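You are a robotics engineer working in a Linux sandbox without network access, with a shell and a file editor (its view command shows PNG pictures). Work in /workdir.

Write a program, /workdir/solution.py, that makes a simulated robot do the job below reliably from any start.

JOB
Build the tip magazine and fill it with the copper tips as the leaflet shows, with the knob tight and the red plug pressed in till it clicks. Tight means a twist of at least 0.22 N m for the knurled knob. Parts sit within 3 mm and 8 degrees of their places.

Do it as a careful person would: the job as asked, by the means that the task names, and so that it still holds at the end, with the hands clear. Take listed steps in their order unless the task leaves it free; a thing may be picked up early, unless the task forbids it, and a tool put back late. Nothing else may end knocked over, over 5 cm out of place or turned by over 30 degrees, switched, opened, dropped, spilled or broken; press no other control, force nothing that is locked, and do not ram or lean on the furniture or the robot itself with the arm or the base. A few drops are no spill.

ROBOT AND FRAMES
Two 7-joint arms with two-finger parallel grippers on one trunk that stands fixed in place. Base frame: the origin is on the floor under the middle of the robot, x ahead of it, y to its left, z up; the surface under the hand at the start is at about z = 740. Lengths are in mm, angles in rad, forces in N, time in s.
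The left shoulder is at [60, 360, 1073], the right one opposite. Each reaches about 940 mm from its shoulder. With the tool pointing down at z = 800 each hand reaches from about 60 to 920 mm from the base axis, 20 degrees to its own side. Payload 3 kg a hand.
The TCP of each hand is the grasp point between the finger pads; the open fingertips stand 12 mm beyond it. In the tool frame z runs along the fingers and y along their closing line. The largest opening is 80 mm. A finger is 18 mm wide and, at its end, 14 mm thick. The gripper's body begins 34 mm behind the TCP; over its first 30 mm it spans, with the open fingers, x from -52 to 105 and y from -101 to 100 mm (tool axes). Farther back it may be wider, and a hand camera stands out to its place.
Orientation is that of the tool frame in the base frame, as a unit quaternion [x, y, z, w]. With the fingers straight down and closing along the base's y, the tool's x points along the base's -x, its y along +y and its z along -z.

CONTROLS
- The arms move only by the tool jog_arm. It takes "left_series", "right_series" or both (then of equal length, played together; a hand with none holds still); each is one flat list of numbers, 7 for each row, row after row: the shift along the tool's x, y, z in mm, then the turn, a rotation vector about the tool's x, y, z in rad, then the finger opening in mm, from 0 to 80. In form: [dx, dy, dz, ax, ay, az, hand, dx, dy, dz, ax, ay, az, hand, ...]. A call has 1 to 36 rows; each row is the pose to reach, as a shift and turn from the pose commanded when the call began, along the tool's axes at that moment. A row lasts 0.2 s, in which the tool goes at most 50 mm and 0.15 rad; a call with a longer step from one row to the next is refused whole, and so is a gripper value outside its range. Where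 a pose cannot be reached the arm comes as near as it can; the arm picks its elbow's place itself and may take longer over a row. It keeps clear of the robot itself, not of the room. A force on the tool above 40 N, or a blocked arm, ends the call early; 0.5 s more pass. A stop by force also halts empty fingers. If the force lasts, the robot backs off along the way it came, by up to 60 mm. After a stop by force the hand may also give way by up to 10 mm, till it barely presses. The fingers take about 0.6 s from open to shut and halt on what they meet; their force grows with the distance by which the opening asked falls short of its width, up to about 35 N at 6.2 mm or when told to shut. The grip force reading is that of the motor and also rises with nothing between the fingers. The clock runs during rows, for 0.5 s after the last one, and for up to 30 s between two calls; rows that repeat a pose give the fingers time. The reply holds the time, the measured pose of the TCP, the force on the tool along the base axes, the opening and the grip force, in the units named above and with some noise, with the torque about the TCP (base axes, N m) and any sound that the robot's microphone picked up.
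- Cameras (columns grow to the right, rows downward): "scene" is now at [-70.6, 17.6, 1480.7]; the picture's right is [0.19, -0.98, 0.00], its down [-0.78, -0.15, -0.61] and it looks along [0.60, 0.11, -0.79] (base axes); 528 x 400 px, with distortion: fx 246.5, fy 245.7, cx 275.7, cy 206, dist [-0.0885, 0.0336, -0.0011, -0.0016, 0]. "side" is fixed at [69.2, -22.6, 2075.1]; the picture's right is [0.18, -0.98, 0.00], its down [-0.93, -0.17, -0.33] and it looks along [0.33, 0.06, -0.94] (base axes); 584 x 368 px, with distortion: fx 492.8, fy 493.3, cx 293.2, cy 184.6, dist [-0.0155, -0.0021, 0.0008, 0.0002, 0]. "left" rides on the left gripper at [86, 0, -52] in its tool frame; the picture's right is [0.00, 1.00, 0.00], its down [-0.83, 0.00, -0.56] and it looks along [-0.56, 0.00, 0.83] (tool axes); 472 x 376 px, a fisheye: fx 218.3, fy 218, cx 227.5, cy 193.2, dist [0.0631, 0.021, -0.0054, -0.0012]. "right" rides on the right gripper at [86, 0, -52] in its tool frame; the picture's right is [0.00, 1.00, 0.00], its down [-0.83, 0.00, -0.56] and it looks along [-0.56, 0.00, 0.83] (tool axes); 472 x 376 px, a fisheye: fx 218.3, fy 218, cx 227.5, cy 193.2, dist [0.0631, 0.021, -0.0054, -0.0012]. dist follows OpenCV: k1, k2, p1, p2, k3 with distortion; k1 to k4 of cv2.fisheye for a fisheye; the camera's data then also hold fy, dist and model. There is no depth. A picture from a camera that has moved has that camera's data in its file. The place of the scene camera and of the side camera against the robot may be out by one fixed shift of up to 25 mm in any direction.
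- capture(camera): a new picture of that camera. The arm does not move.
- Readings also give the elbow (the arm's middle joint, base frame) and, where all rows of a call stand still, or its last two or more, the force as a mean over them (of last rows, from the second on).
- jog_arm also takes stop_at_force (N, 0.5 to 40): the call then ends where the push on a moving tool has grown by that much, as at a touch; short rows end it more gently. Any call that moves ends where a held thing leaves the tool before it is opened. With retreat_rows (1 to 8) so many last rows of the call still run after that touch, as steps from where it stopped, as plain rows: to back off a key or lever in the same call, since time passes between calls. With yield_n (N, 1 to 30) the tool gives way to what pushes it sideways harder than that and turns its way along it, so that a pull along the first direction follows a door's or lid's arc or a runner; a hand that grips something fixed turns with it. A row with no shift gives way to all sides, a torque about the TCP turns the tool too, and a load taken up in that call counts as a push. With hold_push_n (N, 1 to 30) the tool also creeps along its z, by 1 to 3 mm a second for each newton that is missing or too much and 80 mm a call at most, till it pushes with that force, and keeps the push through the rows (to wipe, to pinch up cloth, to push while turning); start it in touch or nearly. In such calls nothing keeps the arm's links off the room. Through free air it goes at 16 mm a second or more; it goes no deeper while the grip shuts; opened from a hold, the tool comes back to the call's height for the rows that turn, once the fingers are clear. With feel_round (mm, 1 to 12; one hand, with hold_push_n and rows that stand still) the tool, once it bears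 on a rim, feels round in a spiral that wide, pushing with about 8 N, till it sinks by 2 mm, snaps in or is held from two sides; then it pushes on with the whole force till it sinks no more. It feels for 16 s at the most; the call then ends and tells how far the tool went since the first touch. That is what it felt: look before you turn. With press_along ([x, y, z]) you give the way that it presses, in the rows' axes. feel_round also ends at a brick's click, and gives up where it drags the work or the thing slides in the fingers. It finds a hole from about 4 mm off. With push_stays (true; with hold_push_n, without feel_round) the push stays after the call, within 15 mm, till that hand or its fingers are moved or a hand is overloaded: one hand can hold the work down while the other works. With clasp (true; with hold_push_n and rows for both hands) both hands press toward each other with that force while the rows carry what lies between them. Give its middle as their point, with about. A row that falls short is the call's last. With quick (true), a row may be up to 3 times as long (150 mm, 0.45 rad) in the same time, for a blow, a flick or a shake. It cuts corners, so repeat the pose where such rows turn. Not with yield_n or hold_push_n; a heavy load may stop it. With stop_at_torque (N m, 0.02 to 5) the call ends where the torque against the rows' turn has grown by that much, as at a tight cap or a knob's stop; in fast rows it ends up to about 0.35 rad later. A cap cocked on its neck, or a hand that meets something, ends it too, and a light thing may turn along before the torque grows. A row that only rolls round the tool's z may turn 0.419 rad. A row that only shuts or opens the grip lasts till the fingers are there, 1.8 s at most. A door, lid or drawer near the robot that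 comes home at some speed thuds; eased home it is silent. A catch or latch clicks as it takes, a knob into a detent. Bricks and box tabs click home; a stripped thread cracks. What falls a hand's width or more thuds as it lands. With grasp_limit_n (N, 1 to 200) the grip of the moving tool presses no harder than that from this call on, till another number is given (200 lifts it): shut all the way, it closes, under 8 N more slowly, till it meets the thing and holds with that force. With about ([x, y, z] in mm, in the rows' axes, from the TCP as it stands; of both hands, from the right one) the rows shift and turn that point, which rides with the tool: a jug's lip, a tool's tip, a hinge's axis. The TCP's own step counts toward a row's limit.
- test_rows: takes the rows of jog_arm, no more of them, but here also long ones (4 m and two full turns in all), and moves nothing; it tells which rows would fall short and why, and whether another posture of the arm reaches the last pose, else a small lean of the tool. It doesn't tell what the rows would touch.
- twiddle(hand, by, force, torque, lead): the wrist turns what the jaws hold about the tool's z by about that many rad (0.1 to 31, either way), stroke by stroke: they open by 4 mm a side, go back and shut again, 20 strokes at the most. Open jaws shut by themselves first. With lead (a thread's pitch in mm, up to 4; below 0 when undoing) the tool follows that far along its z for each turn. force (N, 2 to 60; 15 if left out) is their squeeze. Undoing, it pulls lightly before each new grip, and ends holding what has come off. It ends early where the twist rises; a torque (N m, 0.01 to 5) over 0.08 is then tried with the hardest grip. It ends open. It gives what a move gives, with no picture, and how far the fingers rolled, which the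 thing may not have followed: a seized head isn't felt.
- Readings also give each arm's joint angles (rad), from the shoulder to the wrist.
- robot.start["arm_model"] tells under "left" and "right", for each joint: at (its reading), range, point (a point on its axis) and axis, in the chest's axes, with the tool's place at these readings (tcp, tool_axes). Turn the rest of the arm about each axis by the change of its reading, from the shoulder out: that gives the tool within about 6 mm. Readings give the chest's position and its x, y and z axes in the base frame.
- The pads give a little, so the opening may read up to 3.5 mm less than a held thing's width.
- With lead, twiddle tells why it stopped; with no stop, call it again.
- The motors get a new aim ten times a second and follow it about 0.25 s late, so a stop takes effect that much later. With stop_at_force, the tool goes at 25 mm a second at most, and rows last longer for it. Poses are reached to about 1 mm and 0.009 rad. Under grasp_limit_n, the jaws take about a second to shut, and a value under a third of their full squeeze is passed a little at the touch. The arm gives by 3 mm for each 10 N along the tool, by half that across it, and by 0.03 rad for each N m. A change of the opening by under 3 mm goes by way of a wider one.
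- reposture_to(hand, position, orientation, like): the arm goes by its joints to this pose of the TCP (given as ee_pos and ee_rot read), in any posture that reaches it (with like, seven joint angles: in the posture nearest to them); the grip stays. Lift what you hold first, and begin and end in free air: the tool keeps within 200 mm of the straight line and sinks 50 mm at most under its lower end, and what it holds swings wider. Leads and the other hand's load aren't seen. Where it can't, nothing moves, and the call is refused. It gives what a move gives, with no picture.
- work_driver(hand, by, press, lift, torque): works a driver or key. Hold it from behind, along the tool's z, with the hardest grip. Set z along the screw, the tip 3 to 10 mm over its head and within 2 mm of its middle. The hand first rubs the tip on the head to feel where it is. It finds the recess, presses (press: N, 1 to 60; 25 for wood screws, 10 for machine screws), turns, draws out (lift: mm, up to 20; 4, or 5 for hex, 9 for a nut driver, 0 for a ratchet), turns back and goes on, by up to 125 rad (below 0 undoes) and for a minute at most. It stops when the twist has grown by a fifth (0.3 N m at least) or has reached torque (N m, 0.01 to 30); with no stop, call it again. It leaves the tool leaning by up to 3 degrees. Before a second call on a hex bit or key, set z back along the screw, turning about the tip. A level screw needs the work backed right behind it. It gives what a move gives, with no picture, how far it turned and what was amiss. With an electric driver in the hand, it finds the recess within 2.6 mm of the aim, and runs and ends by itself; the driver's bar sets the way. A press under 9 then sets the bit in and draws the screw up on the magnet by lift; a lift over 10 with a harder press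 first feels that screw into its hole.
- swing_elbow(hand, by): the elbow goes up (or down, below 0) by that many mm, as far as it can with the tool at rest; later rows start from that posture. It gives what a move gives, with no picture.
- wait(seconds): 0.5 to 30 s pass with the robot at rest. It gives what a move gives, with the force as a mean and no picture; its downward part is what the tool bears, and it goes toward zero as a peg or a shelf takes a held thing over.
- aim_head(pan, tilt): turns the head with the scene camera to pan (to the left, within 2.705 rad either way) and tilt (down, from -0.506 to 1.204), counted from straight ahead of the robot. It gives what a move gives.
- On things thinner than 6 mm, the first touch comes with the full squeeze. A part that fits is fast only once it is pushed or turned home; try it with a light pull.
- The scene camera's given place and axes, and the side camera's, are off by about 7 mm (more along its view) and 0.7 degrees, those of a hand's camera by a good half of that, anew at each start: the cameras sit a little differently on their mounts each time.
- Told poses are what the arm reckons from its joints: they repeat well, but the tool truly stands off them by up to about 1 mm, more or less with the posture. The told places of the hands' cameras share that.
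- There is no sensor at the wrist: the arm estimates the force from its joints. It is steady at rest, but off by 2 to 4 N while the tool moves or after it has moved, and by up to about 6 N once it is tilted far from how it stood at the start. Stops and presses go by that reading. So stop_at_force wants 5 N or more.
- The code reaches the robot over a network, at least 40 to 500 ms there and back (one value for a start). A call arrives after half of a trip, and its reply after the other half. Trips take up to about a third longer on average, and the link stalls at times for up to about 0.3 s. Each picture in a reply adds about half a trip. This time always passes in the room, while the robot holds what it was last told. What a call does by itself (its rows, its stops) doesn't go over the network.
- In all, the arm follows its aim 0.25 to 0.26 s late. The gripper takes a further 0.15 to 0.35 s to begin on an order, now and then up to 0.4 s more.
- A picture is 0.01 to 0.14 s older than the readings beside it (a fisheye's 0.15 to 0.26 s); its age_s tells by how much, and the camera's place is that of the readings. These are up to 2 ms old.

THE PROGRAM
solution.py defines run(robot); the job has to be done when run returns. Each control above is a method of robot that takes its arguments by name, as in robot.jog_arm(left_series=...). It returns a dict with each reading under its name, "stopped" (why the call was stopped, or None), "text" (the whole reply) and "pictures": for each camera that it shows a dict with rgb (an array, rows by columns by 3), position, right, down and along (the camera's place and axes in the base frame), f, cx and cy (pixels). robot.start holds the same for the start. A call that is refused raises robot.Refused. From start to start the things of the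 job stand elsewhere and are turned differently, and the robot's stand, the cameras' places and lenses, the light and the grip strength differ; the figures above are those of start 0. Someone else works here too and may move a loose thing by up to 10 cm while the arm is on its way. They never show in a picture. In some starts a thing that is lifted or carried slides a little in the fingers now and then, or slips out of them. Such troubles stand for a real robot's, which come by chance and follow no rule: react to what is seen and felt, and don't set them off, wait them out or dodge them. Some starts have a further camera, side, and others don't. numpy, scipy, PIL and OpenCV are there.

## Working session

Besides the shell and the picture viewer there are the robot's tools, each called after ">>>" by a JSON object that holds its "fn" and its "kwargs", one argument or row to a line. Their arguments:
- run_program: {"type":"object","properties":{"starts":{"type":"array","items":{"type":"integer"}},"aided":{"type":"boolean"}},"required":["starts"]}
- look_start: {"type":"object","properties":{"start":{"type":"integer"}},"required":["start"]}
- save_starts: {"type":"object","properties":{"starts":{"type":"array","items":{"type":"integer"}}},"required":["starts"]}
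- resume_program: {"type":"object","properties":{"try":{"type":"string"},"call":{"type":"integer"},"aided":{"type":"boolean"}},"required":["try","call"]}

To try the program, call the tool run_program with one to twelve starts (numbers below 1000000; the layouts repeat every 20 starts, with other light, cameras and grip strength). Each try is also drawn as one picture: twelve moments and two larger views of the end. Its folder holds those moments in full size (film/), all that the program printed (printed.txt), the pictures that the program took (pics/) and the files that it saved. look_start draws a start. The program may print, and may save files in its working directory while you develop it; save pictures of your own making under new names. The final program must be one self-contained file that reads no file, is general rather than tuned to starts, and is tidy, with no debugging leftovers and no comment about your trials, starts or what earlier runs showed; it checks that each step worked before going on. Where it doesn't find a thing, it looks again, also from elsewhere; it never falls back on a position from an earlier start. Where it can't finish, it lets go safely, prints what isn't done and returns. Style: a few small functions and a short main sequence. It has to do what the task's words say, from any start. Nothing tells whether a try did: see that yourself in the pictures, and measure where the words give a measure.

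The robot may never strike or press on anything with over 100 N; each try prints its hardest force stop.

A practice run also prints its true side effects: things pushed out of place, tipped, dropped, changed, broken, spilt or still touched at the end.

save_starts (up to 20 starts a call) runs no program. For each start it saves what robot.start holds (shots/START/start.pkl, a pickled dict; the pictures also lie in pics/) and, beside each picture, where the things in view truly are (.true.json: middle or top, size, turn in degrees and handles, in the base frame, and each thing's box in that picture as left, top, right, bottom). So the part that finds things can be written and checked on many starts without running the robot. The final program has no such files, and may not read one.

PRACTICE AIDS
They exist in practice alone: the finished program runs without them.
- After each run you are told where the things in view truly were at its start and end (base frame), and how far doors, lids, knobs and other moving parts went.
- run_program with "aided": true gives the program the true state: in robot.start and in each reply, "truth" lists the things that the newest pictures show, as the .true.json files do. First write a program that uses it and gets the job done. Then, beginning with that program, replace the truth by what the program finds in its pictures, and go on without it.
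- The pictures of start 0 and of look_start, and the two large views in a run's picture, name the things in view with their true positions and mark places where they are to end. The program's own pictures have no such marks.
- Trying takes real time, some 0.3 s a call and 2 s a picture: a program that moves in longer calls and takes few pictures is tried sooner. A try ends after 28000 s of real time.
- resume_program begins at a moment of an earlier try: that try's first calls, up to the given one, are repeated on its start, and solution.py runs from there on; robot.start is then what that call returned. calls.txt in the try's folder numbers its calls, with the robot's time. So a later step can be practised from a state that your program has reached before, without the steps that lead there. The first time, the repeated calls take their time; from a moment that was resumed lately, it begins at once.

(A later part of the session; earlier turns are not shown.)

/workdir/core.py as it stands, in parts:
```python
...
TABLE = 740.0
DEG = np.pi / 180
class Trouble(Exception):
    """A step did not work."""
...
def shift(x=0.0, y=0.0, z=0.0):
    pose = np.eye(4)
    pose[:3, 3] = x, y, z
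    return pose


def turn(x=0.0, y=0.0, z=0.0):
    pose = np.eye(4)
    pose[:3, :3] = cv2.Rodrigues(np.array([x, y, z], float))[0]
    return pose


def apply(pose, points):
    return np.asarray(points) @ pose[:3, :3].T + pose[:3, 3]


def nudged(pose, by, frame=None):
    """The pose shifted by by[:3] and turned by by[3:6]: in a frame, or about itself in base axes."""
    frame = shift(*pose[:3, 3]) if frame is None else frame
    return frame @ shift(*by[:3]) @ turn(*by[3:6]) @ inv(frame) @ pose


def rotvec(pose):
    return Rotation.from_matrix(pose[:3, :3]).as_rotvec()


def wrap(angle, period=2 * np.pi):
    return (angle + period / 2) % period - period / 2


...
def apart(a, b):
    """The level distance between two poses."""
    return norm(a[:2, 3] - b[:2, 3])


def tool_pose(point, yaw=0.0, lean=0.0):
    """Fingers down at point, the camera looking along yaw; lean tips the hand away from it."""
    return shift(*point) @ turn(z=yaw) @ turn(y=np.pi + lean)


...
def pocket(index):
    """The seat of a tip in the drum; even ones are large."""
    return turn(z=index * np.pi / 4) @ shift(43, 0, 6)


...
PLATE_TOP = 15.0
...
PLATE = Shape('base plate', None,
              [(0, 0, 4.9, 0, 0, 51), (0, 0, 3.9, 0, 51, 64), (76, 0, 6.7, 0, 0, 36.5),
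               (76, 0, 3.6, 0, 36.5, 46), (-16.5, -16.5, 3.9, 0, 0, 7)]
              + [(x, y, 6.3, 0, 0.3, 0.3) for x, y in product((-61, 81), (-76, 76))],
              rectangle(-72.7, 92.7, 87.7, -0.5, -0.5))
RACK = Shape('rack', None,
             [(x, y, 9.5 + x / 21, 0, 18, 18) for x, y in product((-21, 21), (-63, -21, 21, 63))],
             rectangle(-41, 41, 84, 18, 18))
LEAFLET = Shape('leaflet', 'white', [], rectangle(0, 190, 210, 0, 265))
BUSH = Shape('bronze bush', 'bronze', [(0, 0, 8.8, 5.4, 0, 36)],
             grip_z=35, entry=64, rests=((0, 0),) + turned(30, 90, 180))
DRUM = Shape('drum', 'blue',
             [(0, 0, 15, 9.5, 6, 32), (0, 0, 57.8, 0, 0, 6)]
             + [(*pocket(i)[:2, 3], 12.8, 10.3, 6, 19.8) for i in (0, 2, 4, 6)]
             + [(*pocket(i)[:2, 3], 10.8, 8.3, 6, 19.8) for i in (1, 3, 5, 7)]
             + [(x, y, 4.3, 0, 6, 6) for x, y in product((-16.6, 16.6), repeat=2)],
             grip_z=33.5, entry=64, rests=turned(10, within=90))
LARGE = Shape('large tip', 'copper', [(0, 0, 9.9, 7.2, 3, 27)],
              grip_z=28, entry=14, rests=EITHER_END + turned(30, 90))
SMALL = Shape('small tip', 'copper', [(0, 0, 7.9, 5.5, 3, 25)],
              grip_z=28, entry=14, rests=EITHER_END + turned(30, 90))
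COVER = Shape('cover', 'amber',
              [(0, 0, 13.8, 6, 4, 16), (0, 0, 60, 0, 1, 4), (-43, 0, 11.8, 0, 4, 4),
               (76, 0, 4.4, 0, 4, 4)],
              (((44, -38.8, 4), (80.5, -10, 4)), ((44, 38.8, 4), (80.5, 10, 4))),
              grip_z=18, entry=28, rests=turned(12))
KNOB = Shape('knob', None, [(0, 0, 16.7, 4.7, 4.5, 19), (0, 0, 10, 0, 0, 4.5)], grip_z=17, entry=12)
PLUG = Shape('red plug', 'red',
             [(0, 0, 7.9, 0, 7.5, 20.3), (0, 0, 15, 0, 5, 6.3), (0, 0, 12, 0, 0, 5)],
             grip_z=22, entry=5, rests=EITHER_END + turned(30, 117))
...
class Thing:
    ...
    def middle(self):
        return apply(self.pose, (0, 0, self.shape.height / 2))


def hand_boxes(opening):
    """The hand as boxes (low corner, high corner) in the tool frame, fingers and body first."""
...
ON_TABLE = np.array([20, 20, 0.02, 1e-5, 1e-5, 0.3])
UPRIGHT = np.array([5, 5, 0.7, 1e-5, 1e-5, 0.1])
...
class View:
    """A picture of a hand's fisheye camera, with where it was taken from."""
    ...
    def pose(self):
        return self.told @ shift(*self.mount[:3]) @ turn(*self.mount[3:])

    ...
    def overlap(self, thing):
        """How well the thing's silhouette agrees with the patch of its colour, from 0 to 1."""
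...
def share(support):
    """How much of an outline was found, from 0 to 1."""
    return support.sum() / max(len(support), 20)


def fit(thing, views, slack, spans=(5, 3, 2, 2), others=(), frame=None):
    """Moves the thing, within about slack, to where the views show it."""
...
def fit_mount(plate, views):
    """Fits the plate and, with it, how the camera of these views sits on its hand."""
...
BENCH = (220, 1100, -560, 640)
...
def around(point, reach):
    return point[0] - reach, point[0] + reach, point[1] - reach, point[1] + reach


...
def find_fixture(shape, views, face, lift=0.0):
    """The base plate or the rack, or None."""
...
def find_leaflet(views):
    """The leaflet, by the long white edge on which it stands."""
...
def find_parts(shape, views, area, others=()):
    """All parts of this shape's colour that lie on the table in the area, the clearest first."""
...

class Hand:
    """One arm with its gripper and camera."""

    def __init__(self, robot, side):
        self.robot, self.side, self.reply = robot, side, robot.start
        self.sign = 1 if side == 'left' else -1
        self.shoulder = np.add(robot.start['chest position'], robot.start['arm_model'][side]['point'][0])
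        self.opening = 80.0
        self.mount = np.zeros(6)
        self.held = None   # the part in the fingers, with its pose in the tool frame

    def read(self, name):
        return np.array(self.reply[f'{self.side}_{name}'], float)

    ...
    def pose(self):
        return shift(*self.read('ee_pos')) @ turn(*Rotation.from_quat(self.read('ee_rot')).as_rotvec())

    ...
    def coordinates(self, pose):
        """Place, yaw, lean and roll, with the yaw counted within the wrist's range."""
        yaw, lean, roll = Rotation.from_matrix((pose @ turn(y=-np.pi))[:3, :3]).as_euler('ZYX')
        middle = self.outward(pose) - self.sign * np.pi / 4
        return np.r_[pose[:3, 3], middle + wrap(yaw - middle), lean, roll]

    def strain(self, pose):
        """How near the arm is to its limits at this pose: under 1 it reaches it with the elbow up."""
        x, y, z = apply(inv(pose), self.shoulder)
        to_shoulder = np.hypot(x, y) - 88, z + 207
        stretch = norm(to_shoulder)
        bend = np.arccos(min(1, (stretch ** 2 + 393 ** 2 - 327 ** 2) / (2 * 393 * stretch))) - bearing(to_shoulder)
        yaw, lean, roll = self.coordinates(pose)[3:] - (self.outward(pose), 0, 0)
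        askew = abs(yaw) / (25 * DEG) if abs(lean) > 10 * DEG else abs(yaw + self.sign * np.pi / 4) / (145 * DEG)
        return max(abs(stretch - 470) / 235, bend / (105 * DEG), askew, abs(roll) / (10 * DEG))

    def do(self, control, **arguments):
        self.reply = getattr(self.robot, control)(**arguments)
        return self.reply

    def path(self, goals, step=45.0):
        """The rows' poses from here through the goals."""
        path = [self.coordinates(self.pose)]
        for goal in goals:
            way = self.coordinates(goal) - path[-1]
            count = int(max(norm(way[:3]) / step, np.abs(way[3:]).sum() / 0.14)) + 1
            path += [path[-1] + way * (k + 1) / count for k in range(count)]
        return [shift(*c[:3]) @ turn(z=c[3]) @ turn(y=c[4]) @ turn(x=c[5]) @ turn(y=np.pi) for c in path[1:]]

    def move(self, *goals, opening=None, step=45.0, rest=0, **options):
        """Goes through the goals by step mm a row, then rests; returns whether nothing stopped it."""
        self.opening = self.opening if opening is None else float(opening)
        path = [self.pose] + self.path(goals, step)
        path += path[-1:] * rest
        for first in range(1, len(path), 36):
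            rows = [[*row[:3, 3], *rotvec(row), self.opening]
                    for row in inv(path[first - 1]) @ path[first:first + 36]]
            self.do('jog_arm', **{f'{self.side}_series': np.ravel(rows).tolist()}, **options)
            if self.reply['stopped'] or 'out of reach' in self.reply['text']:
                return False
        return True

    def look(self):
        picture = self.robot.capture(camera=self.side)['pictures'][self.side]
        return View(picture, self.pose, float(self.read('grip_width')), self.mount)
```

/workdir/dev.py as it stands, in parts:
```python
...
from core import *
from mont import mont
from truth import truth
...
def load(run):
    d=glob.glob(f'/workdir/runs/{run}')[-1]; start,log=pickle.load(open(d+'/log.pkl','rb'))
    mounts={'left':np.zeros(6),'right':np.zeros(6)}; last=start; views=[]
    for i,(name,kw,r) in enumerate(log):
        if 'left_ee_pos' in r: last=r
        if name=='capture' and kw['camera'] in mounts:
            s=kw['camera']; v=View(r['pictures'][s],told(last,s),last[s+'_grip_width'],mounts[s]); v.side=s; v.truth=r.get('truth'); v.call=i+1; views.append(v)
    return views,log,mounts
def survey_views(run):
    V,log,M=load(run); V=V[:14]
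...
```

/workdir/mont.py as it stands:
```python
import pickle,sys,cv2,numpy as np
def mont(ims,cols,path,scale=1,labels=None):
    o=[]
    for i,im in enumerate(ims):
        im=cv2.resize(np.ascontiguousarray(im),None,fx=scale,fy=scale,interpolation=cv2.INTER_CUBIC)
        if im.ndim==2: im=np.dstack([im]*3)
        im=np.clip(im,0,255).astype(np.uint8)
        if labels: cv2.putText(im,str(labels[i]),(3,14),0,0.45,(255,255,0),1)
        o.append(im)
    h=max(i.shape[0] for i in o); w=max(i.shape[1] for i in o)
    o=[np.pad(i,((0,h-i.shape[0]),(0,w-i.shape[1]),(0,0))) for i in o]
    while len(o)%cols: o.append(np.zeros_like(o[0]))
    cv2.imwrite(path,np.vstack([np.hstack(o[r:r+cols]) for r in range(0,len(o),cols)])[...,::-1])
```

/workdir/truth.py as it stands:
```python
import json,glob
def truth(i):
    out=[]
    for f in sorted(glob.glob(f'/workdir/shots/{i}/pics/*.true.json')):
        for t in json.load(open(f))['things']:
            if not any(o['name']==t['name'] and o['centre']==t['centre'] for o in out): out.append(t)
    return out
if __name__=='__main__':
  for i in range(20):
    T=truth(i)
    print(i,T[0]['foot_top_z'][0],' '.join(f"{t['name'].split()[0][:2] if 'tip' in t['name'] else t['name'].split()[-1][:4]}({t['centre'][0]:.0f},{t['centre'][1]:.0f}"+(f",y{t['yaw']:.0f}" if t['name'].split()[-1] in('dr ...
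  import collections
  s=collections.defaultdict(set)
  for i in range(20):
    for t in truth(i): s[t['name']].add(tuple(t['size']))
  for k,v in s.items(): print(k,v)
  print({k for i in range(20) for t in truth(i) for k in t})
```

```bash
cd /workdir; python3 - <<'E'
s=open('src/d_hand.py').read()
s=s.replace('''class Hand:''','''ARM_PLAY = np.array([0.7, 0.7, 0.7, 0.006, 0.006, 0.006])


class Hand:''')
s=s.replace("        self.opening = 80.0\n","        self.aim, self.opening = self.pose, 80.0\n")
s=s.replace('''    def do(self, control, **arguments):
        self.reply = getattr(self.robot, control)(**arguments)
        return self.reply
''','''    def do(self, control, aim=None, **arguments):
        """Calls a control that should end at aim; returns whether it ran to its end."""
        self.reply = getattr(self.robot, control)(**arguments)
        whole = not self.reply['stopped'] and 'out of reach' not in self.reply['text']
        self.aim = self.pose
        if whole and aim is not None:
            lag = np.r_[(aim - self.pose)[:3, 3], rotvec(aim @ inv(self.pose))]
            self.aim = nudged(self.pose, 0.85 * np.clip(lag, -ARM_PLAY, ARM_PLAY))
        return whole
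''')
s=s.replace("path = [self.coordinates(self.pose)]","path = [self.coordinates(self.aim)]")
s=s[:s.index("        path = [self.pose] + self.path")]+'''        path = self.path(goals, step)
        path += (path[-1:] or [self.aim]) * rest
        for first in range(0, len(path), 36):
            piece = path[first:first + 36]
            rows = [[*row[:3, 3], *rotvec(row), self.opening] for row in inv(self.aim) @ piece]
            if not self.do('jog_arm', piece[-1], **{f'{self.side}_series': np.ravel(rows).tolist()}, **options):
                return False
        return True

'''+s[s.index("    def look(self)"):]
open('src/d_hand.py','w').write(s)
E
cat > src/e_bench.py <<'E'
# ---------------------------------------------------------------- the bench

ORDER = [BUSH, DRUM] + [LARGE] * 4 + [SMALL] * 4 + [COVER, KNOB, PLUG]


class Bench:
    """The two hands and all that is known to be on the bench."""

    def __init__(self, robot):
        self.hands = [Hand(robot, 'left'), Hand(robot, 'right')]
        self.fixed, self.built, self.loose = [], [], []

    def things(self, but=None):
        return [thing for thing in self.fixed + self.built + self.loose if thing is not but]

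    def the(self, shape):
        return next(thing for thing in self.things() if thing.shape is shape)

    def near(self, pose, but=None):
        return [thing for thing in self.things(but) if thing.shape.tubes and apart(thing.pose, pose) < 130]

    def cloud(self, but=None):
        return np.vstack([thing.cloud for thing in self.things(but)])

    def missing(self, shape):
        return ORDER.count(shape) - sum(thing.shape is shape for thing in self.things())


def clearance(pose, opening, points):
    """How far the hand at this pose stays from the points and from the table."""
    boxes = hand_boxes(opening)
    local = apply(inv(pose), points[norm(points - apply(pose, (0, 0, -70)), axis=1) < 190])[:, None]
    gaps = np.maximum(boxes[:, 0] - local, local - boxes[:, 1]).max(2)
    return gaps.min(initial=(boxes * pose[2, :3]).min(1).sum(1).min() + pose[2, 3] - TABLE)


def at_height(pose, z):
    return shift(z=max(0, z - pose[2, 3])) @ pose


def park(hand):
    home = tool_pose((400, hand.sign * 520, 1000))
    if apart(hand.aim, home) > 20:
        hand.move(at_height(hand.aim, 930), home)


def travel(bench, hand, goal, opening=None):
    """Goes up, across above everything and down to the goal, with the other hand out of the way."""
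    for other in bench.hands:
        if other is not hand:
            park(other)
    points = bench.cloud()
    for height in (TABLE + 140, TABLE + 220, TABLE + 330):
        goals = at_height(hand.aim, height), at_height(goal, height), goal
        if all(clearance(pose, 80, points) > 25 for pose in hand.path(goals) if pose[2, 3] > height - 1):
            break
    if not hand.move(*goals, opening=opening, rest=2):
        raise Trouble('the hand was stopped on its way')


def could_lie(bench, thing):
    """Whether a loose part can be where it seems to be: not in another thing or behind the leaflet."""
    x, y, _ = apply(inv(bench.the(LEAFLET).pose), thing.middle)
    if x > 0 and abs(y) < 210 + x / 2:
        return False
    return norm(bench.cloud()[:, :2] - thing.middle[:2], axis=1).min() > 6 and all(
        norm(other.middle - thing.middle) > other.shape.radius for other in bench.near(thing.pose))


def take_stock(bench, views, area):
    """Finds the loose parts in the area anew; returns whether all parts are accounted for."""
    bench.loose = [thing for thing in bench.loose if not
                   (area[0] < thing.middle[0] < area[1] and area[2] < thing.middle[1] < area[3])]
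    for shape in (DRUM, COVER, BUSH, LARGE, PLUG, KNOB):
        if bench.missing(shape) or shape is LARGE and bench.missing(SMALL):
            for thing in find_parts(shape, views, area, bench.built):
                if thing.quality > least_quality(shape) and bench.missing(thing.shape) and could_lie(bench, thing):
                    bench.loose.append(thing)
    note('stock', len(bench.loose), [s.name for s in set(ORDER) if bench.missing(s)])
    return not any(bench.missing(shape) for shape in ORDER)


def least_quality(shape):
    return 0.3 if shape.colour else 0.55


def look_over(bench, round_number):
    """Pictures of the whole bench from high up; each round takes them from other places."""
    x, y, yaw = ((540, 220, 0), (450, 240, -70), (620, 260, 40), (600, 230, -150))[round_number]
    views = []
    for hand in bench.hands:
        lean = 20 * DEG if yaw == 0 else 0
        goal = tool_pose((x, 50 + hand.sign * y, TABLE + 280), hand.sign * yaw * DEG, lean)
        hand.move(at_height(hand.aim, goal[2, 3]), goal, opening=80, rest=2)
        views.append(hand.look())
    return views


def search_everywhere(bench):
    views = []
    for round_number in range(4):
        views += look_over(bench, round_number)
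        if round_number and take_stock(bench, views, BENCH):
            break


def search_around(bench, hand, point):
    """Looks again at the parts around a point, and farther if one of them is not there."""
    views = []
    outward = hand.outward(shift(*point))
    way = point - hand.shoulder
    x, y, _ = hand.shoulder + way * min(1, 760 / norm(way[:2]))
    for height, yaw in ((190, 20), (190, -90), (260, -170)):
        travel(bench, hand, tool_pose((x, y, TABLE + height), outward + hand.sign * yaw * DEG), 80)
        views.append(hand.look())
        if len(views) > 1 and take_stock(bench, views, around(point, 130)):
            return
    search_everywhere(bench)


def calibrate(bench, hand):
    """Finds how the camera sits on the hand from pictures of the plate, and returns them."""
    plate, views = bench.the(PLATE), []
    for yaw, height in ((75, 160), (-5, 125), (-85, 160), (-165, 125), (-165, 200)):
        yaw = hand.outward(plate.pose) + hand.sign * yaw * DEG
        travel(bench, hand, tool_pose(apply(plate.pose, (0, 0, height)), yaw))
        views.append(hand.look())
    if share(fit_mount(plate, views)) < 0.5:
        raise Trouble(f'the {hand.side} camera does not show the base plate clearly')
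    return views


def survey(bench):
    """Finds the base plate, the things that stand in the way and the loose parts."""
    views = []
    for round_number in range(4):
        views += look_over(bench, round_number)
        plate = find_fixture(PLATE, views[-1:], 0, PLATE_TOP) or find_fixture(PLATE, views[-2:-1], 0, PLATE_TOP)
        if plate:
            break
    else:
        raise Trouble('the base plate was not found')
    plate.pose[2, 3] = TABLE + PLATE_TOP
    bench.fixed = [plate, find_leaflet(views)]
    for hand in bench.hands:
        travel(bench, hand, tool_pose((700, plate.pose[1, 3] + hand.sign * 280, TABLE + 220), 0, 5 * DEG))
        views += [hand.look()] + calibrate(bench, hand)
    bench.fixed = list(filter(None, (plate, find_leaflet(views), find_fixture(RACK, views, RACK.height))))
    if not take_stock(bench, views, BENCH):
        search_everywhere(bench)


E
cat > src/f_plan.py <<'E'
# ---------------------------------------------------------------- planning

GAP = 8.0   # how much wider than a part the fingers open


@dataclass
class Move:
    """A hand takes a part at the grasp and sets it down at the goal: on a base, or on the table."""
    hand: Hand
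    part: Thing
    grasp: np.ndarray
    goal: np.ndarray
    base: Thing = None


def seats(bench, shape):
    """The thing on which a part of this shape goes, and the poses that it may take there."""
    if shape in (LARGE, SMALL):
        base, places = bench.the(DRUM), [pocket(i) for i in range(shape is SMALL, 8, 2)]
    elif shape is PLUG:
        base, places = bench.the(COVER), [shift(-43, 0, -1)]
    else:
        base, places = bench.the(PLATE), [shift(z={COVER: 36, KNOB: 52}.get(shape, 0))]
    taken = [thing.pose for thing in bench.built if thing.shape is shape]
    return base, [base.pose @ place @ turn(z=yaw * DEG) for place in places
                  if all(apart(base.pose @ place, pose) > 10 for pose in taken)
                  for yaw in range(0, 360, {DRUM: 90, COVER: 360}.get(shape, 10))]


def grasps(hand, part):
    """The tool poses at which the hand might take the part."""
    point = apply(part.pose, (0, 0, part.shape.grip_z))
    return [tool_pose(point, yaw * DEG) for yaw in range(0, 360, 10)]


def ease(hand, pose, opening, points):
    """How good a pose is for the hand, by the room around it; under 0 it is not possible."""
    strain = max(hand.strain(pose), hand.strain(at_height(pose, TABLE + 140)))
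    if strain > 1:
        return -1
    return (min(clearance(pose, opening, points), 6) - 0.5) * (1.5 - hand.twist(pose) ** 2)


def best_move(bench, hand, part, goals, base=None):
    """The easiest way for this hand to take the part to one of the goals, or None."""
    points, opening = bench.cloud(but=part), part.shape.width + GAP
    options = [(ease(hand, grasp, opening, points), grasp) for grasp in grasps(hand, part)]
    for score, grasp in sorted(options, key=lambda option: -option[0]):
        if score < 0:
            break
        scores = [ease(hand, goal @ inv(part.pose) @ grasp, opening - 3, points) for goal in goals]
        if max(scores) > 0:
            note('plan', part.shape.name, hand.side, round(score, 1), round(max(scores), 1))
            return Move(hand, part, grasp, goals[np.argmax(scores)], base)
    return None


def plan(bench, shape):
    """The next move toward getting a part of this shape into its seat."""
    pairs = [(hand, part) for hand in bench.hands for part in bench.loose if part.shape is shape]
    pairs.sort(key=lambda pair: norm(pair[1].middle - pair[0].shoulder))
    base, goals = seats(bench, shape)
    for hand, part in pairs:
        if move := best_move(bench, hand, part, goals, base):
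            return move
    raise Trouble(f'no {shape.name} is in reach')


E
cat > src/g_work.py <<'E'
# ---------------------------------------------------------------- the work

IN_FINGERS = np.array([0.7, 0.3, 1.5, 0.01, 0.05, 0.02])


def pick(bench, move):
    """Takes the part, measuring it on the way down."""
    hand, part = move.hand, move.part
    others, offset = bench.near(part.pose, but=part), shift(*-part.middle) @ move.grasp
    travel(bench, hand, shift(z=70) @ move.grasp, part.shape.width + GAP)
    views = [hand.look()]
    support = fit(part, views, ON_TABLE, (8, 5, 3, 2), others)
    note('hover', share(support), views[0].overlap(part), part.middle)
    if share(support) * views[0].overlap(part) < least_quality(part.shape):
        raise Trouble(f'the {part.shape.name} is not where it was')
    grasp = shift(*part.middle) @ offset
    if not (hand.move(shift(z=22) @ grasp) and hand.move(grasp, rest=2, stop_at_force=8)):
        raise Trouble(f'the fingers met something beside the {part.shape.name}')
    views.append(hand.look())
    support = fit(part, views, UPRIGHT, (6, 4, 3, 2), others)
    grip = inv(hand.pose) @ part.pose
    note('low', share(support), part.pose[:3, 3], grip[:3, 3])
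    hand.move(opening=0, rest=2)
    note('shut', hand.read('grip_width'), hand.read('grasp_force'), hand.read('force'))
    if not -5 < hand.read('grip_width') - part.shape.width < 2:
        raise Trouble(f'the fingers missed the {part.shape.name}')
    grip = inv(hand.pose) @ part.pose
    hand.held = Thing(part.shape, shift(y=-grip[1, 3]) @ grip)
    bench.loose.remove(part)
    hand.look()


def aim_at_seat(bench, move):
    """Brings the held part over its seat, measures both there, and returns the tool's pose when it is home."""
    hand, base, held = move.hand, move.base, move.hand.held
    seat = inv(base.pose) @ move.goal
    travel(bench, hand, shift(z=held.shape.entry + 12) @ move.goal @ inv(held.pose))
    views = [hand.look()]
    part = Thing(held.shape, hand.pose @ held.pose)
    support = fit(part, views, IN_FINGERS, (8, 5, 3, 2), frame=hand.pose)
    note('held', share(support), (inv(hand.pose) @ part.pose - held.pose)[:3, 3], rotvec(inv(hand.pose) @ part.pose @ inv(held.pose)) / DEG)
    held.pose = inv(hand.pose) @ part.pose
    before = base.pose
    support = fit(base, views, UPRIGHT, (6, 4, 3, 2), bench.near(base.pose, but=base) + [part])
    note('base', share(support), (base.pose - before)[:3, 3], base.pose[2, 3])
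    move.goal = base.pose @ seat
    return move.goal @ inv(held.pose)


def insert(hand, home, entry):
    """Lowers the held part into its seat, feeling for the hole where it catches."""
    hand.move(shift(z=entry + 4) @ home, rest=1)
    for _ in range(4):
        hand.move(home, stop_at_force=6)
        note('down', (hand.pose - home)[:3, 3], hand.read('force'), hand.reply['stopped'])
        if hand.pose[2, 3] - home[2, 3] < 1.5:
            return
        hand.move(rest=3, hold_push_n=8, feel_round=3)
        note('feel', (hand.pose - home)[:3, 3], extra(hand))
    raise Trouble('it does not go in')


def release(bench, move):
    hand, part = move.hand, move.part
    part.pose = move.goal
    hand.move(opening=part.shape.width + GAP - 3, rest=2)
    hand.held = None
    hand.move(shift(z=60) @ hand.aim, rest=2)
    views = [hand.look()]
    support = fit(part, views, UPRIGHT, (6, 4, 3, 2), bench.near(part.pose))
    note('set', share(support), (part.pose - move.goal)[:3, 3])
    bench.built.append(part)


def mount(bench, shape):
    for _ in range(3):
        move = plan(bench, shape)
        hand = move.hand
        try:
            pick(bench, move)
        except Trouble as trouble:
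            note(trouble)
            search_around(bench, hand, move.part.middle)
            continue
        home = aim_at_seat(bench, move)
        if shape is KNOB:
            hand.move(shift(z=shape.entry + 4) @ home, rest=1)
            hand.move(home, stop_at_force=6)
            note('down', (hand.pose - home)[:3, 3], hand.read('force'), hand.reply['stopped'])
            for _ in range(6):
                hand.do('twiddle', hand=hand.side, by=12.5, torque=0.4, lead=1.25)
                note('twiddle', (hand.pose - home)[:3, 3], extra(hand))
                hand.look()
        elif shape is PLUG:
            hand.move(shift(z=shape.entry + 4) @ home, rest=1)
            hand.move(home, stop_at_force=6)
            note('down', (hand.pose - home)[:3, 3], hand.read('force'), extra(hand))
            for f in (10, 18, 26):
                hand.move(rest=10, hold_push_n=f)
                note('push', (hand.pose - home)[:3, 3], hand.read('force'), extra(hand))
        else:
            insert(hand, home, shape.entry)
        release(bench, move)
        return


def run(robot):
    bench = Bench(robot)
    survey(bench)
    for shape in ORDER:
        mount(bench, shape)
    for hand in bench.hands:
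        park(hand)
E
python3 - <<'E'
s=open('/workdir/src/d_hand.py').read()
s=s.replace('''    def strain(self, pose):''','''    def twist(self, pose):
        """How far the wrist is turned at this pose: 1 at the most, which is less for a leaning hand."""
        yaw, lean, roll = (self.coordinates(pose)[3:] - (self.outward(pose), 0, 0)) / DEG
        return max(abs(yaw) / 25 if abs(lean) > 10 else abs(yaw + self.sign * 45) / 145, abs(roll) / 10)

    def strain(self, pose):''')
a=s.index("        yaw, lean, roll = self.coordinates(pose)[3:] - (self.outward"); b=s.index("    def do(")
s=s[:a]+"        return max(abs(stretch - 470) / 235, bend / (105 * DEG), self.twist(pose))\n\n"+s[b:]
open('/workdir/src/d_hand.py','w').write(s)
E
cat > wrap.py <<'E'


# ======== practice recorder (not part of the final program)
_run = run
CALL = 0
def note(*a):
    np.set_printoptions(precision=2, suppress=True, linewidth=170)
    with open('notes.txt', 'a') as f: print(CALL, *[round(float(x), 2) if isinstance(x, (float, np.floating)) else x for x in a], file=f)
def extra(hand):
    return [l for l in hand.reply['text'].split('\n') if not l.startswith(('left_', 'right_', 'chest', 'head', 'left joints', 'right joints'))]
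def run(robot):
    import pickle, time
    log = []
    class Proxy:
        start = robot.start
        Refused = robot.Refused
        def __getattr__(s, name):
            def call(**kw):
                r = getattr(robot, name)(**kw)
                log.append((name, kw, r))
                globals()['CALL'] = len(log)
                if r.get('stopped'): note('STOP', r['stopped'])
                return r
            return call
    t0 = time.time()
    try:
        _run(Proxy())
    finally:
        for _, _, r in log:
            for p in r['pictures'].values(): p.pop('rgb', None)
        pickle.dump(({k: v for k, v in robot.start.items() if k != 'pictures'}, log), open('log.pkl', 'wb'))
        note('real', round(time.time() - t0), 'cpu', round(time.process_time()))
E
python3 - <<'E'
s=open('/workdir/dev.py').read()
s=s.replace("s=kw['camera']; v=View(","s=kw['camera']\n            if 'rgb' not in r['pictures'][s]: r['pictures'][s]['rgb']=cv2.imread(f'{d}/pics/{i+1:03d}_{s}.png')[...,::-1].copy()\n            v=View(")
s=s.replace("from mont import mont","core.note=print\nfrom mont import mont")
open('/workdir/dev.py','w').write(s)
E
cat > mk.sh <<'E'
cd /workdir; python3 -c "import dev" && cat core.py wrap.py > solution.py
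E
sh mk.sh; ls runs/005_start1/pics | head -20; python3 - <<'E'
import pickle
s,l=pickle.load(open('/workdir/runs/005_start1/log.pkl','rb'))
print([i+1 for i,x in enumerate(l) if x[0]=='capture'])
E
df -h /workdir | tail -1
```

```text
000_left.json
000_left.png
000_right.json
000_right.png
000_scene.json
000_scene.png
000_side.json
000_side.png
002_left.json
002_left.png
004_right.json
004_right.png
007_left.json
007_left.png
010_right.json
010_right.png
015_left.json
015_left.png
017_left.json
017_left.png
[2, 4, 6, 9, 12, 14, 16, 18, 20, 23, 25, 27, 29, 31]
/dev/vda        252G  1.6G   80G   2% /
```

>>> {"fn": "run_program", "kwargs": {
  "starts": [0,3],
  "aided": true
}}

```text
start 0: the program ran to its end; ended at 647 s after 236 calls; force stops 0; side effects: none; picture: runs/007_start0/film.png
truly, at the start (base frame, mm): bronze bush middle [439.0, 53.0, 758.0], turned -79.0 degrees; magazine drum middle [454.0, 276.0, 756.0], turned -177.0 degrees; large copper tip middle [408.0, -76.0, 753.0], turned 74.0 degrees; small copper tip middle [433.0, -158.0, 752.0], turned -17.0 degrees; large copper tip middle [341.0, -91.0, 753.0], turned -89.0 degrees; small copper tip middle [731.0, 49.0, 752.0], turned 121.0 degrees; large copper tip middle [632.0, -129.0, 753.0], turned -18.0 degrees; small copper tip middle [783.0, -197.0, 752.0], turned 176.0 degrees; large copper tip middle [323.0, -158.0, 753.0], turned 157.0 degrees; small copper tip middle [469.0, -37.0, 752.0], turned -1.0 degrees; amber magazine cover middle [688.0, 308.0, 748.0], turned -89.0 degrees; knurled knob middle [667.0, 195.0, 749.0], turned 100.0 degrees; dust plug middle [721.0, -4.0, 750.0], turned 51.0 degrees; leaflet middle [880.0, 68.0, 873.0], turned -92.0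 degrees
truly, at the end (base frame, mm): bronze bush middle [578.0, 70.0, 772.0], turned -69.0 degrees; magazine drum middle [578.0, 69.0, 770.0], turned 178.0 degrees; large copper tip middle [621.0, 68.0, 772.0], turned 42.0 degrees; small copper tip middle [608.0, 38.0, 771.0], turned -44.0 degrees; large copper tip middle [579.0, 112.0, 772.0], turned -90.0 degrees; small copper tip middle [547.0, 40.0, 771.0], turned 104.0 degrees; large copper tip middle [535.0, 70.0, 772.0], turned -39.0 degrees; small copper tip middle [548.0, 101.0, 771.0], turned 129.0 degrees; large copper tip middle [577.0, 26.0, 772.0], turned 154.0 degrees; small copper tip middle [610.0, 99.0, 771.0], turned 54.0 degrees; amber magazine cover middle [591.0, 71.0, 798.0], turned -90.0 degrees; knurled knob middle [578.0, 70.0, 815.0], turned 70.0 degrees; dust plug middle [535.0, 71.0, 799.0], turned 70.0 degrees

start 3: the program crashed; ended at 194 s after 84 calls; force stops 0; side effects: none; picture: runs/007_start3/film.png
truly, at the start (base frame, mm): bronze bush middle [712.0, 70.0, 758.0], turned 9.0 degrees; magazine drum middle [429.0, 218.0, 756.0], turned -43.0 degrees; large copper tip middle [658.0, -266.0, 753.0], turned 66.0 degrees; small copper tip middle [401.0, -277.0, 752.0], turned 70.0 degrees; large copper tip middle [599.0, 201.0, 753.0], turned -68.0 degrees; small copper tip middle [650.0, -79.0, 752.0], turned -107.0 degrees; large copper tip middle [350.0, 26.0, 753.0], turned 101.0 degrees; small copper tip middle [421.0, -182.0, 752.0], turned -61.0 degrees; large copper tip middle [460.0, -3.0, 753.0], turned 115.0 degrees; small copper tip middle [616.0, -31.0, 752.0], turned -114.0 degrees; amber magazine cover middle [700.0, 314.0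, 748.0], turned -82.0 degrees; knurled knob middle [476.0, -340.0, 749.0], turned 125.0 degrees; dust plug middle [441.0, 71.0, 750.0], turned 73.0 degrees; leaflet middle [868.0, -18.0, 873.0], turned -89.0 degrees
truly, at the end (base frame, mm): bronze bush middle [578.0, 71.0, 772.0], turned 2.0 degrees; magazine drum middle [578.0, 71.0, 770.0], turned -89.0 degrees; large copper tip middle [658.0, -266.0, 753.0], turned 66.0 degrees; small copper tip middle [401.0, -277.0, 752.0], turned 70.0 degrees; large copper tip middle [599.0, 201.0, 753.0], turned -68.0 degrees; small copper tip middle [650.0, -79.0, 752.0], turned -107.0 degrees; large copper tip middle [577.0, 115.0, 772.0], turned 122.0 degrees; small copper tip middle [421.0, -182.0, 752.0], turned -61.0 degrees; large copper tip middle [416.0, 32.0, 750.0], turned 50.0 degrees; small copper tip middle [616.0, -31.0, 752.0], turned -114.0 degrees; amber magazine cover middle [700.0, 314.0, 748.0], turned -82.0 degrees; knurled knob middle [476.0, -340.0, 749.0], turned 125.0 degrees; dust plug middle [441.0, 71.0, 750.0], turned 73.0 degrees; leaflet middle [868.0, -18.0, 873.0], turned -89.0 degrees
Traceback (most recent call last):
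  File "solution.py", line 987, in run
    _run(Proxy())
    ~~~~^^^^^^^^^
  File "solution.py", line 958, in run
    mount(bench, shape)
    ~~~~~^^^^^^^^^^^^^^
  File "solution.py", line 932, in mount
    home = aim_at_seat(bench, move)
  File "solution.py", line 884, in aim_at_seat
    travel(bench, hand, shift(z=held.shape.entry + 12) @ move.goal @ inv(held.pose))
    ~~~~~~^^^^^^^^^^^^^^^^^^^^^^^^^^^^^^^^^^^^^^^^^^^^^^^^^^^^^^^^^^^^^^^^^^^^^^^^^^
  File "solution.py", line 685, in travel
    raise Trouble('the hand was stopped on its way')
<run_path>.Trouble: the hand was stopped on its way
```

```bash
cd /workdir; cut -c1-330 runs/007_start0/notes.txt; echo; cat runs/007_start3/notes.txt
```

```text
30 stock 13 []
30 plan bronze bush left 8.2 6.7
33 hover 0.92 0.76 [437.77  52.59 758.  ]
36 low 0.81 [437.95  52.54 740.02] [-0.22 -0.29 34.68]
37 shut 16.8 35.4 [-1.   0.5  0.4]
40 held 0.7 [-0.97 -0.8  -0.02] [ 0.49 -0.95  0.04]
40 base 0.74 [-1.08 -0.5   0.03] 755.03
42 STOP stopped in row 1 (left hand): the force on the tool changed by as much as was asked; the commanded pose now lies on the row's line, as far along as the tool got
42 down [-0.36 -0.4  50.98] [-0.8  0.2  0.8] stopped in row 1 (left hand): the force on the tool changed by as much as was asked; the commanded pose now lies on the row's line, as far along as the tool got
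43 STOP stopped in row 3 (left hand): it sank and bears again, or is held from two sides; the commanded pose is now the measured one
43 feel [ 0.64 -0.8  -1.12] ['t: 106.2', 'the left tool went since the first touch: [0.6, -0.3, -52.0]', 'stopped in row 3 (left hand): it sank and bears again, or is held from two sides; the commanded pose is now the measured one']
44 down [ 0.64 -0.9  -0.12] [ 0.5 -2.7 -0.4] None
47 set 0.86 [ 0.06  0.19 -0.05]
47 plan drum left 8.2 4.5
49 hover 0.75 0.98 [452.45 275.52 755.99]
52 low 0.73 [452.49 275.53 740.11] [-0.21 -0.65 33.49]
53 shut 29.3 35.3 [-1.5  1.1  2.7]
56 held 0.66 [-0.16 -0.78  0.02] [ 0.19  0.13 -0.12]
56 base 0.89 [0.21 0.3  0.32] 755.35
58 down [-0.12  0.31  0.34] [-0.8  1.1 -1.3] None
61 set 0.75 [ 0.29  0.71 -1.44]
61 plan large tip right 8.2 2.5
64 hover 0.79 0.79 [ 323.43 -157.13  753.5 ]
67 low 0.73 [ 323.3  -157.17  740.33] [ 0.04  0.24 27.67]
68 shut 18.5 35.0 [0.1 0.5 1.1]
71 held 0.74 [-1.36  0.01 -0.3 ] [-0.19 -1.3  -0.01]
71 base 0.73 [0.88 0.42 0.07] 753.98
73 down [ 0.77 -0.22  0.23] [0.2 0.8 1.8] None
76 set 0.88 [-0.46 -1.68 -0.22]
76 plan large tip right 8.2 2.5
78 hover 0.8 0.74 [340.75 -89.7  753.5 ]
81 low 0.7 [340.65 -89.62 740.06] [-0.52  0.49 27.63]
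82 shut 18.9 35.0 [-1.7 -0.9  1.5]
85 held 0.68 [-1.02 -0.39  0.21] [ 0.28 -1.15  0.05]
85 base 0.68 [-0.05 -1.36  0.06] 754.03
87 down [0.09 0.88 0.59] [-1.   2.7  2.2] None
90 set 0.82 [ 0.57 -0.75 -0.18]
90 plan large tip right 8.2 2.5
92 hover 0.8 0.78 [408.23 -74.77 753.5 ]
95 low 0.68 [408.43 -74.84 740.24] [-0.73  0.04 27.66]
96 shut 18.7 34.3 [-0.3 -0.2  1.9]
99 held 0.72 [-0.97  0.03 -0.07] [-0.04 -0.98 -0.01]
99 base 0.72 [ 0.19 -0.14  0.23] 754.27
101 down [-0.09  0.57 -0.38] [ 0.1  0.2 -0.2] None
104 set 0.83 [-0.95 -1.1  -0.14]
104 plan large tip right 8.2 2.4
106 hover 0.8 0.79 [ 632.76 -128.47  753.5 ]
109 low 0.67 [ 632.43 -128.63  740.77] [ 0.57  0.5  27.33]
110 shut 18.9 34.9 [-0.7 -0.4  1.4]
113 held 0.78 [-0.67  0.2   0.23] [-0.2  -0.29  0.01]
113 base 0.68 [-0.59 -0.23 -0.45] 753.82
115 down [ 0.15 -0.2   0.52] [0.5 0.7 1. ] None
118 set 0.9 [-0.26 -0.67  0.01]
118 plan small tip right 8.2 2.4
120 hover 0.83 0.76 [ 432.81 -156.45  752.5 ]
123 low 0.7 [ 432.97 -156.68  740.43] [ 0.53 -0.46 27.87]
124 shut 14.7 34.7 [-0.1 -0.4  2. ]
127 held 0.62 [-0.77  0.21 -0.39] [-0.36 -1.55 -0.01]
127 base 0.77 [0.26 0.03 0.51] 754.33
129 down [ 0.15  0.59 -0.3 ] [-0.3  0.1  1.6] None
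132 set 0.92 [-0.74 -0.74  0.17]
132 plan small tip right 8.2 2.2
134 hover 0.86 0.7 [469.88 -36.42 752.5 ]
137 low 0.62 [469.38 -36.26 740.17] [-0.09  0.39 27.53]
138 shut 14.6 35.0 [-0.7  1.3  2.9]
141 held 0.6 [-1.17  0.04  0.15] [ 0.11 -1.82  0.01]
141 base 0.65 [-0.33 -0.02 -0.23] 754.1
143 down [0.1  0.31 0.09] [-0.5 -0.8  0.3] None
146 set 0.9 [ 1.71 -0.66 -0.03]
146 plan small tip left 8.0 1.8
149 hover 0.81 0.75 [730.92  49.47 752.5 ]
152 low 0.76 [730.69  49.46 740.49] [-0.4   0.52 27.41]
153 shut 14.6 35.0 [0.  0.7 0.8]
156 held 0.58 [ 0.15 -0.05 -0.22] [0.1  0.45 0.  ]
156 base 0.7 [-0.01 -0.54  0.02] 754.12
158 down [-0.26  0.21  0.4 ] [-0.5  0.6  1.4] None
161 set 0.86 [-0.6   0.21  0.06]
161 plan small tip right 8.2 1.5
164 hover 0.73 0.71 [ 782.94 -196.23  752.5 ]
167 low 0.64 [ 782.97 -196.1   740.24] [-0.61  0.24 27.46]
168 shut 14.7 35.2 [0.7 0.2 0.1]
171 held 0.65 [-0.5   0.29 -0.37] [-0.48 -0.88 -0.02]
171 base 0.62 [ 0.89  0.45 -0.17] 753.95
173 down [0.61 0.27 0.15] [ 0.1 -0.7  0. ] None
176 set 0.9 [-0.65  0.23  0.14]
176 plan cover left 8.2 8.1
179 hover 0.78 0.87 [674.52 307.24 748.02]
182 low 0.81 [674.25 307.65 740.68] [ 0.37  0.66 17.02]
183 shut 26.4 35.2 [ 0.8 -0.4  0.4]
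186 held 0.67 [ 0.07 -0.25  0.3 ] [ 0.27  0.35 -0.38]
186 base 0.87 [ 0.2  -0.07  0.15] 755.5
188 down [-0.15  0.28 -0.12] [-0.5  0.7  0.2] None
191 set 0.77 [-0.31  0.47 -1.06]
191 plan knob left 6.7 8.2
193 hover 0.7 1.0 [666.21 195.25 749.5 ]
196 low 0.58 [666.11 195.47 740.37] [ 0.    0.13 17.23]
197 shut 32.7 35.5 [-0.5 -0.7  0.3]
200 held 0.54 [-0.13 -0.03 -0.53] [-0.01  0.84 -0.  ]
200 base 0.68 [-0.28 -0.14 -0.07] 755.43
202 STOP stopped in row 1 (left hand): the force on the tool changed by as much as was asked; the commanded pose now lies on the row's line, as far along as the tool got
202 down [ 0.57 -0.21  6.68] [-0.1  0.   0.4] stopped in row 1 (left hand): the force on the tool changed by as much as was asked; the commanded pose now lies on the row's line, as far along as the tool got
203 twiddle [0.87 0.49 5.78] ['t: 370.4', 'fingers rolled: 12.497', 'strokes: 5']
205 twiddle [0.57 0.29 4.98] ['t: 425.1', 'fingers rolled: 12.497', 'strokes: 5']
207 twiddle [ 0.97 -0.01  4.28] ['t: 480.1', 'fingers rolled: 12.497', 'strokes: 5']
209 STOP the twist at the wrist rose to the torque asked for
209 twiddle [ 1.07 -0.21  7.08] ['t: 520.1', 'fingers rolled: 4.468', 'strokes: 4', 'stopped: the twist at the wrist rose to the torque asked for']
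211 STOP the twist at the wrist rose to the torque asked for
211 twiddle [ 0.67 -0.71  8.88] ['t: 549.1', 'fingers rolled: 2.81', 'strokes: 4', 'stopped: the twist at the wrist rose to the torque asked for']
213 STOP the twist at the wrist rose to the torque asked for
213 twiddle [ 1.17 -0.61 10.18] ['t: 609.0', 'fingers rolled: 9.058', 'strokes: 6', 'stopped: the twist at the wrist rose to the torque asked for']
217 set 0.74 [-0.42  0.78 -0.  ]
217 plan red plug right 7.5 6.3
220 hover 0.73 0.96 [721.44  -3.47 750.15]
223 low 0.66 [721.39  -3.5  740.25] [ 0.32  0.19 21.45]
224 shut 14.8 34.7 [0.3 0.1 0.9]
227 held 0.58 [-0.39  0.    0.19] [-0.03 -1.7  -0.  ]
227 base 0.65 [ 0.09  0.12 -0.05] 790.39
229 down [ 0.71 -0.14  0.98] [2.8 2.2 3.2] ['t: 631.3']
230 push [ 1.11  0.26 -0.52] [ 1.2 -0.3  9.4] ['t: 634.0', 'heard: snap']
231 push [ 1.11  0.36 -0.62] [-2.2 -4.9 17.9] ['t: 636.7']
232 push [ 1.01  0.36 -0.62] [-2.5 -6.3 25.7] ['t: 639.4']
235 set 0.66 [ 0.73 -0.25 -0.27]
236 real 672 cpu 18

30 stock 13 []
30 plan bronze bush left 8.2 6.7
33 hover 0.84 0.73 [711.35  70.69 758.  ]
36 low 0.79 [711.46  70.53 739.82] [ 0.07 -0.2  35.58]
37 shut 16.8 28.2 [ 0.  -0.8  0.3]
40 held 0.71 [-0.59 -0.51  1.71] [ 0.23 -0.52 -0.  ]
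40 base 0.73 [-0.9   0.8  -0.08] 754.92
42 STOP stopped in row 1 (left hand): the force on the tool changed by as much as was asked; the commanded pose now lies on the row's line, as far along as the tool got
42 down [ 0.57 -0.2  50.38] [-0.6 -1.   0.3] stopped in row 1 (left hand): the force on the tool changed by as much as was asked; the commanded pose now lies on the row's line, as far along as the tool got
43 STOP stopped in row 3 (left hand): it sank and bears again, or is held from two sides; the commanded pose is now the measured one
43 feel [ 0.67 -0.9  -1.52] ['t: 124.2', 'the left tool went since the first touch: [0.1, -0.8, -51.9]', 'stopped in row 3 (left hand): it sank and bears again, or is held from two sides; the commanded pose is now the measured one']
44 down [ 0.27 -0.2  -0.32] [-0.5 -1.1 -0.9] None
47 set 0.83 [-0.05 -0.17 -0.2 ]
47 plan drum left 8.2 4.2
49 hover 0.75 0.98 [428.36 219.46 756.02]
52 low 0.72 [428.51 219.26 739.6 ] [ 0.12 -0.22 33.5 ]
53 shut 29.4 27.6 [-0.9 -1.  -0.8]
56 held 0.67 [-1.05 -1.35  0.18] [ 0.18  0.05 -0.04]
56 base 0.74 [-0.19 -0.4   0.1 ] 755.02
58 down [0.5  0.38 0.3 ] [-1.2 -1.3 -1.8] None
61 set 0.71 [ 0.59  0.6  -1.18]
61 plan large tip left 8.2 2.5
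63 hover 0.75 0.76 [349.04  26.68 753.5 ]
66 low 0.68 [349.2   26.58 739.95] [-0.54 -0.   27.85]
67 shut 18.8 28.4 [ 0.4 -0.1  0.1]
70 held 0.68 [-0.9  -0.49  0.14] [ 0.2  -1.32  0.07]
70 base 0.7 [ 0.52 -0.06 -0.33] 753.51
72 down [-0.27 -0.25  0.38] [ 0.1 -1.3 -0.5] None
75 set 0.89 [-0.61  0.95 -0.05]
75 plan large tip right 8.2 2.5
78 hover 0.78 0.74 [460.03  -2.2  753.5 ]
81 low 0.72 [460.09  -2.42 740.47] [-0.18 -0.09 27.23]
82 shut 18.9 27.6 [0.5 1.1 1.3]
84 STOP stopped in row 8 (right hand): the held thing left the tool; the commanded pose is now the measured one
84 real 205 cpu 13
```

View /workdir/runs/007_start0/film.png

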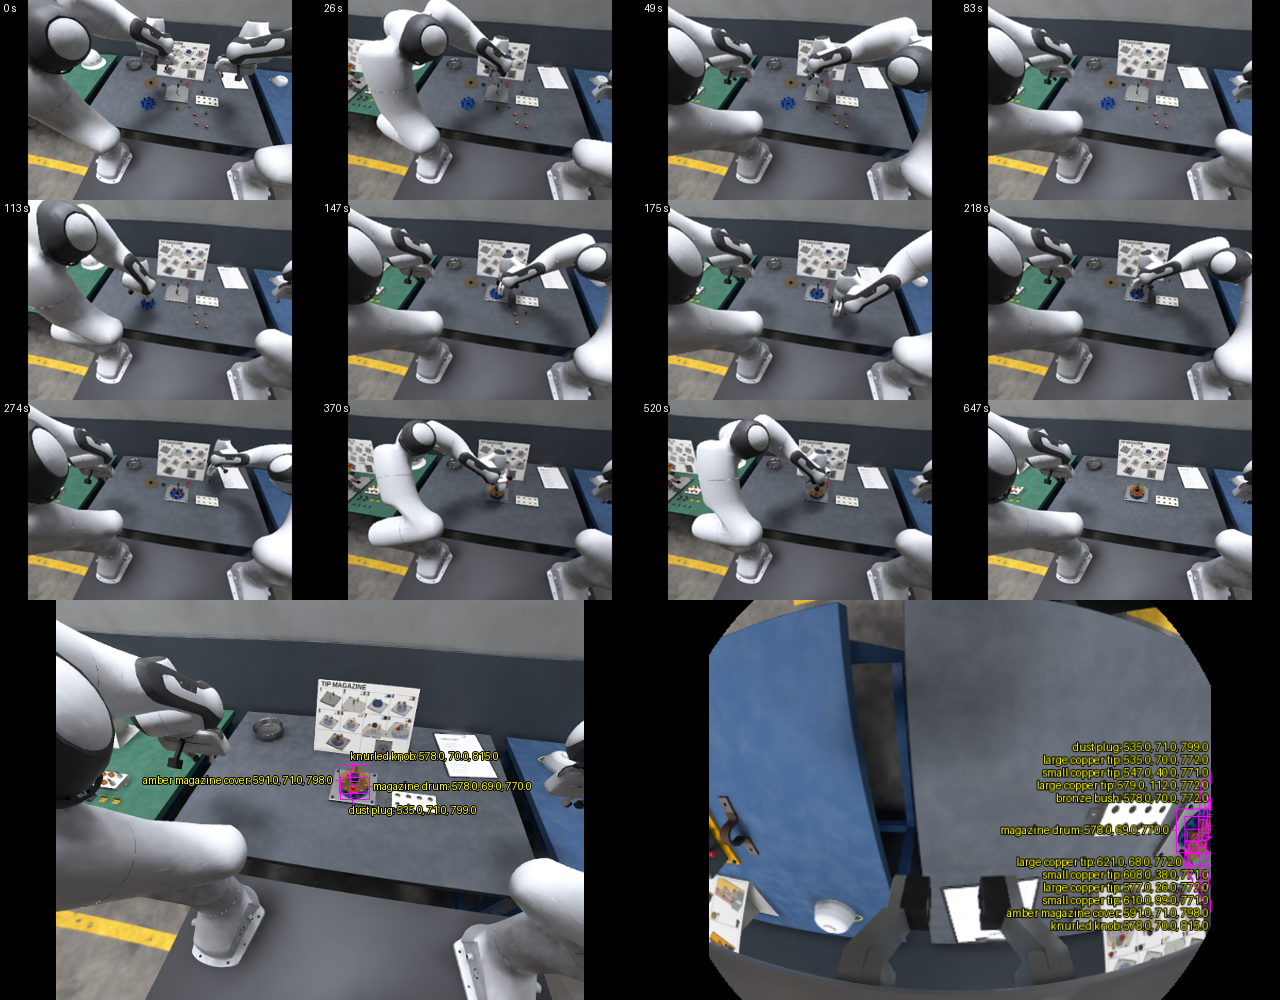

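```bash
cd /workdir; python3 - <<'E'
s=open('/workdir/dev.py').read()
s=s.replace("cv2.imread(f'{d}/pics/{i+1:03d}_{s}.png')","cv2.imread(sorted(glob.glob(f'{d}/pics/*.png'),key=lambda f:int(f.split('/')[-1].split('_')[0]))[len(glob.glob(f'{d}/pics/000*.png'))+len(views)])")
open('/workdir/dev.py','w').write(s)
E
python3 - <<'E'
from dev import *
V,log,M=load('007_start0')
ims=[];L=[]
for v in V:
    if v.call in (36,38,40,47,56,67,71,76,141,146,186,191,200,210,217,227,235,224,225):
        im=v.lens['rgb'][110:330,118:338]; ims.append((255*(im/255)**.7).astype(np.uint8)); L.append(str(v.call))
mont(ims,6,'v/a.png',1.5,L)
s,log=pickle.load(open('runs/007_start3/log.pkl','rb'))
print(log[-1][2]['text']); print(np.array(log[-1][1]['right_series']).reshape(-1,7)[:9])
E
```

```text
t: 193.9
left_ee_pos: [400.5, 519.7, 1000.8]
left_ee_rot: [0.001, 1.0, 0.001, 0.001]
left_force: [0.9, -1.2, -0.4]
left_ft_torque: [0.13, 0.03, -0.02]
left_grip_width: 24.8
left_grasp_force: 0.1
left_joint angles: [-0.609, -0.445, 0.175, 2.714, 0.098, 0.866, -0.517]
left_elbow: [17.1, 312.1, 1392.9]
right_ee_pos: [576.8, 28.0, 876.8]
right_ee_rot: [-0.647, 0.762, 0.002, -0.004]
right_force: [1.9, 1.3, -0.1]
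right_ft_torque: [-0.04, 0.1, 0.02]
right_grip_width: 0.0
right_grasp_force: 21.8
right_joint angles: [0.089, 0.639, 0.618, 1.815, -0.475, 0.848, -0.471]
right_elbow: [297.0, -291.1, 1286.9]
right joints allow a turn about the tool's z of: [3.316, -3.491]
chest position: [1.4, -0.1, 1072.9]
chest axes: [[1.0, 0.0001, -0.0013], [-0.0001, 1.0, -0.0001], [0.0013, 0.0001, 1.0]]
head pan, tilt: [-0.038, 0.892]
stopped in row 8 (right hand): the held thing left the tool; the commanded pose is now the measured one
[[  -0.     -0.    -37.36    0.     -0.     -0.      0.  ]
 [  -0.     -0.    -74.72    0.     -0.     -0.      0.  ]
 [  -0.     -0.   -112.08    0.     -0.     -0.      0.  ]
 [ -10.28  -39.49 -112.08   -0.     -0.      0.06    0.  ]
 [ -20.55  -78.99 -112.08   -0.     -0.      0.11    0.  ]
 [ -30.83 -118.48 -112.08   -0.     -0.      0.17    0.  ]
 [ -30.83 -118.48  -78.45   -0.     -0.      0.17    0.  ]
 [ -30.83 -118.48  -44.81   -0.     -0.      0.17    0.  ]
 [ -30.83 -118.48  -44.81   -0.     -0.      0.17    0.  ]]
```

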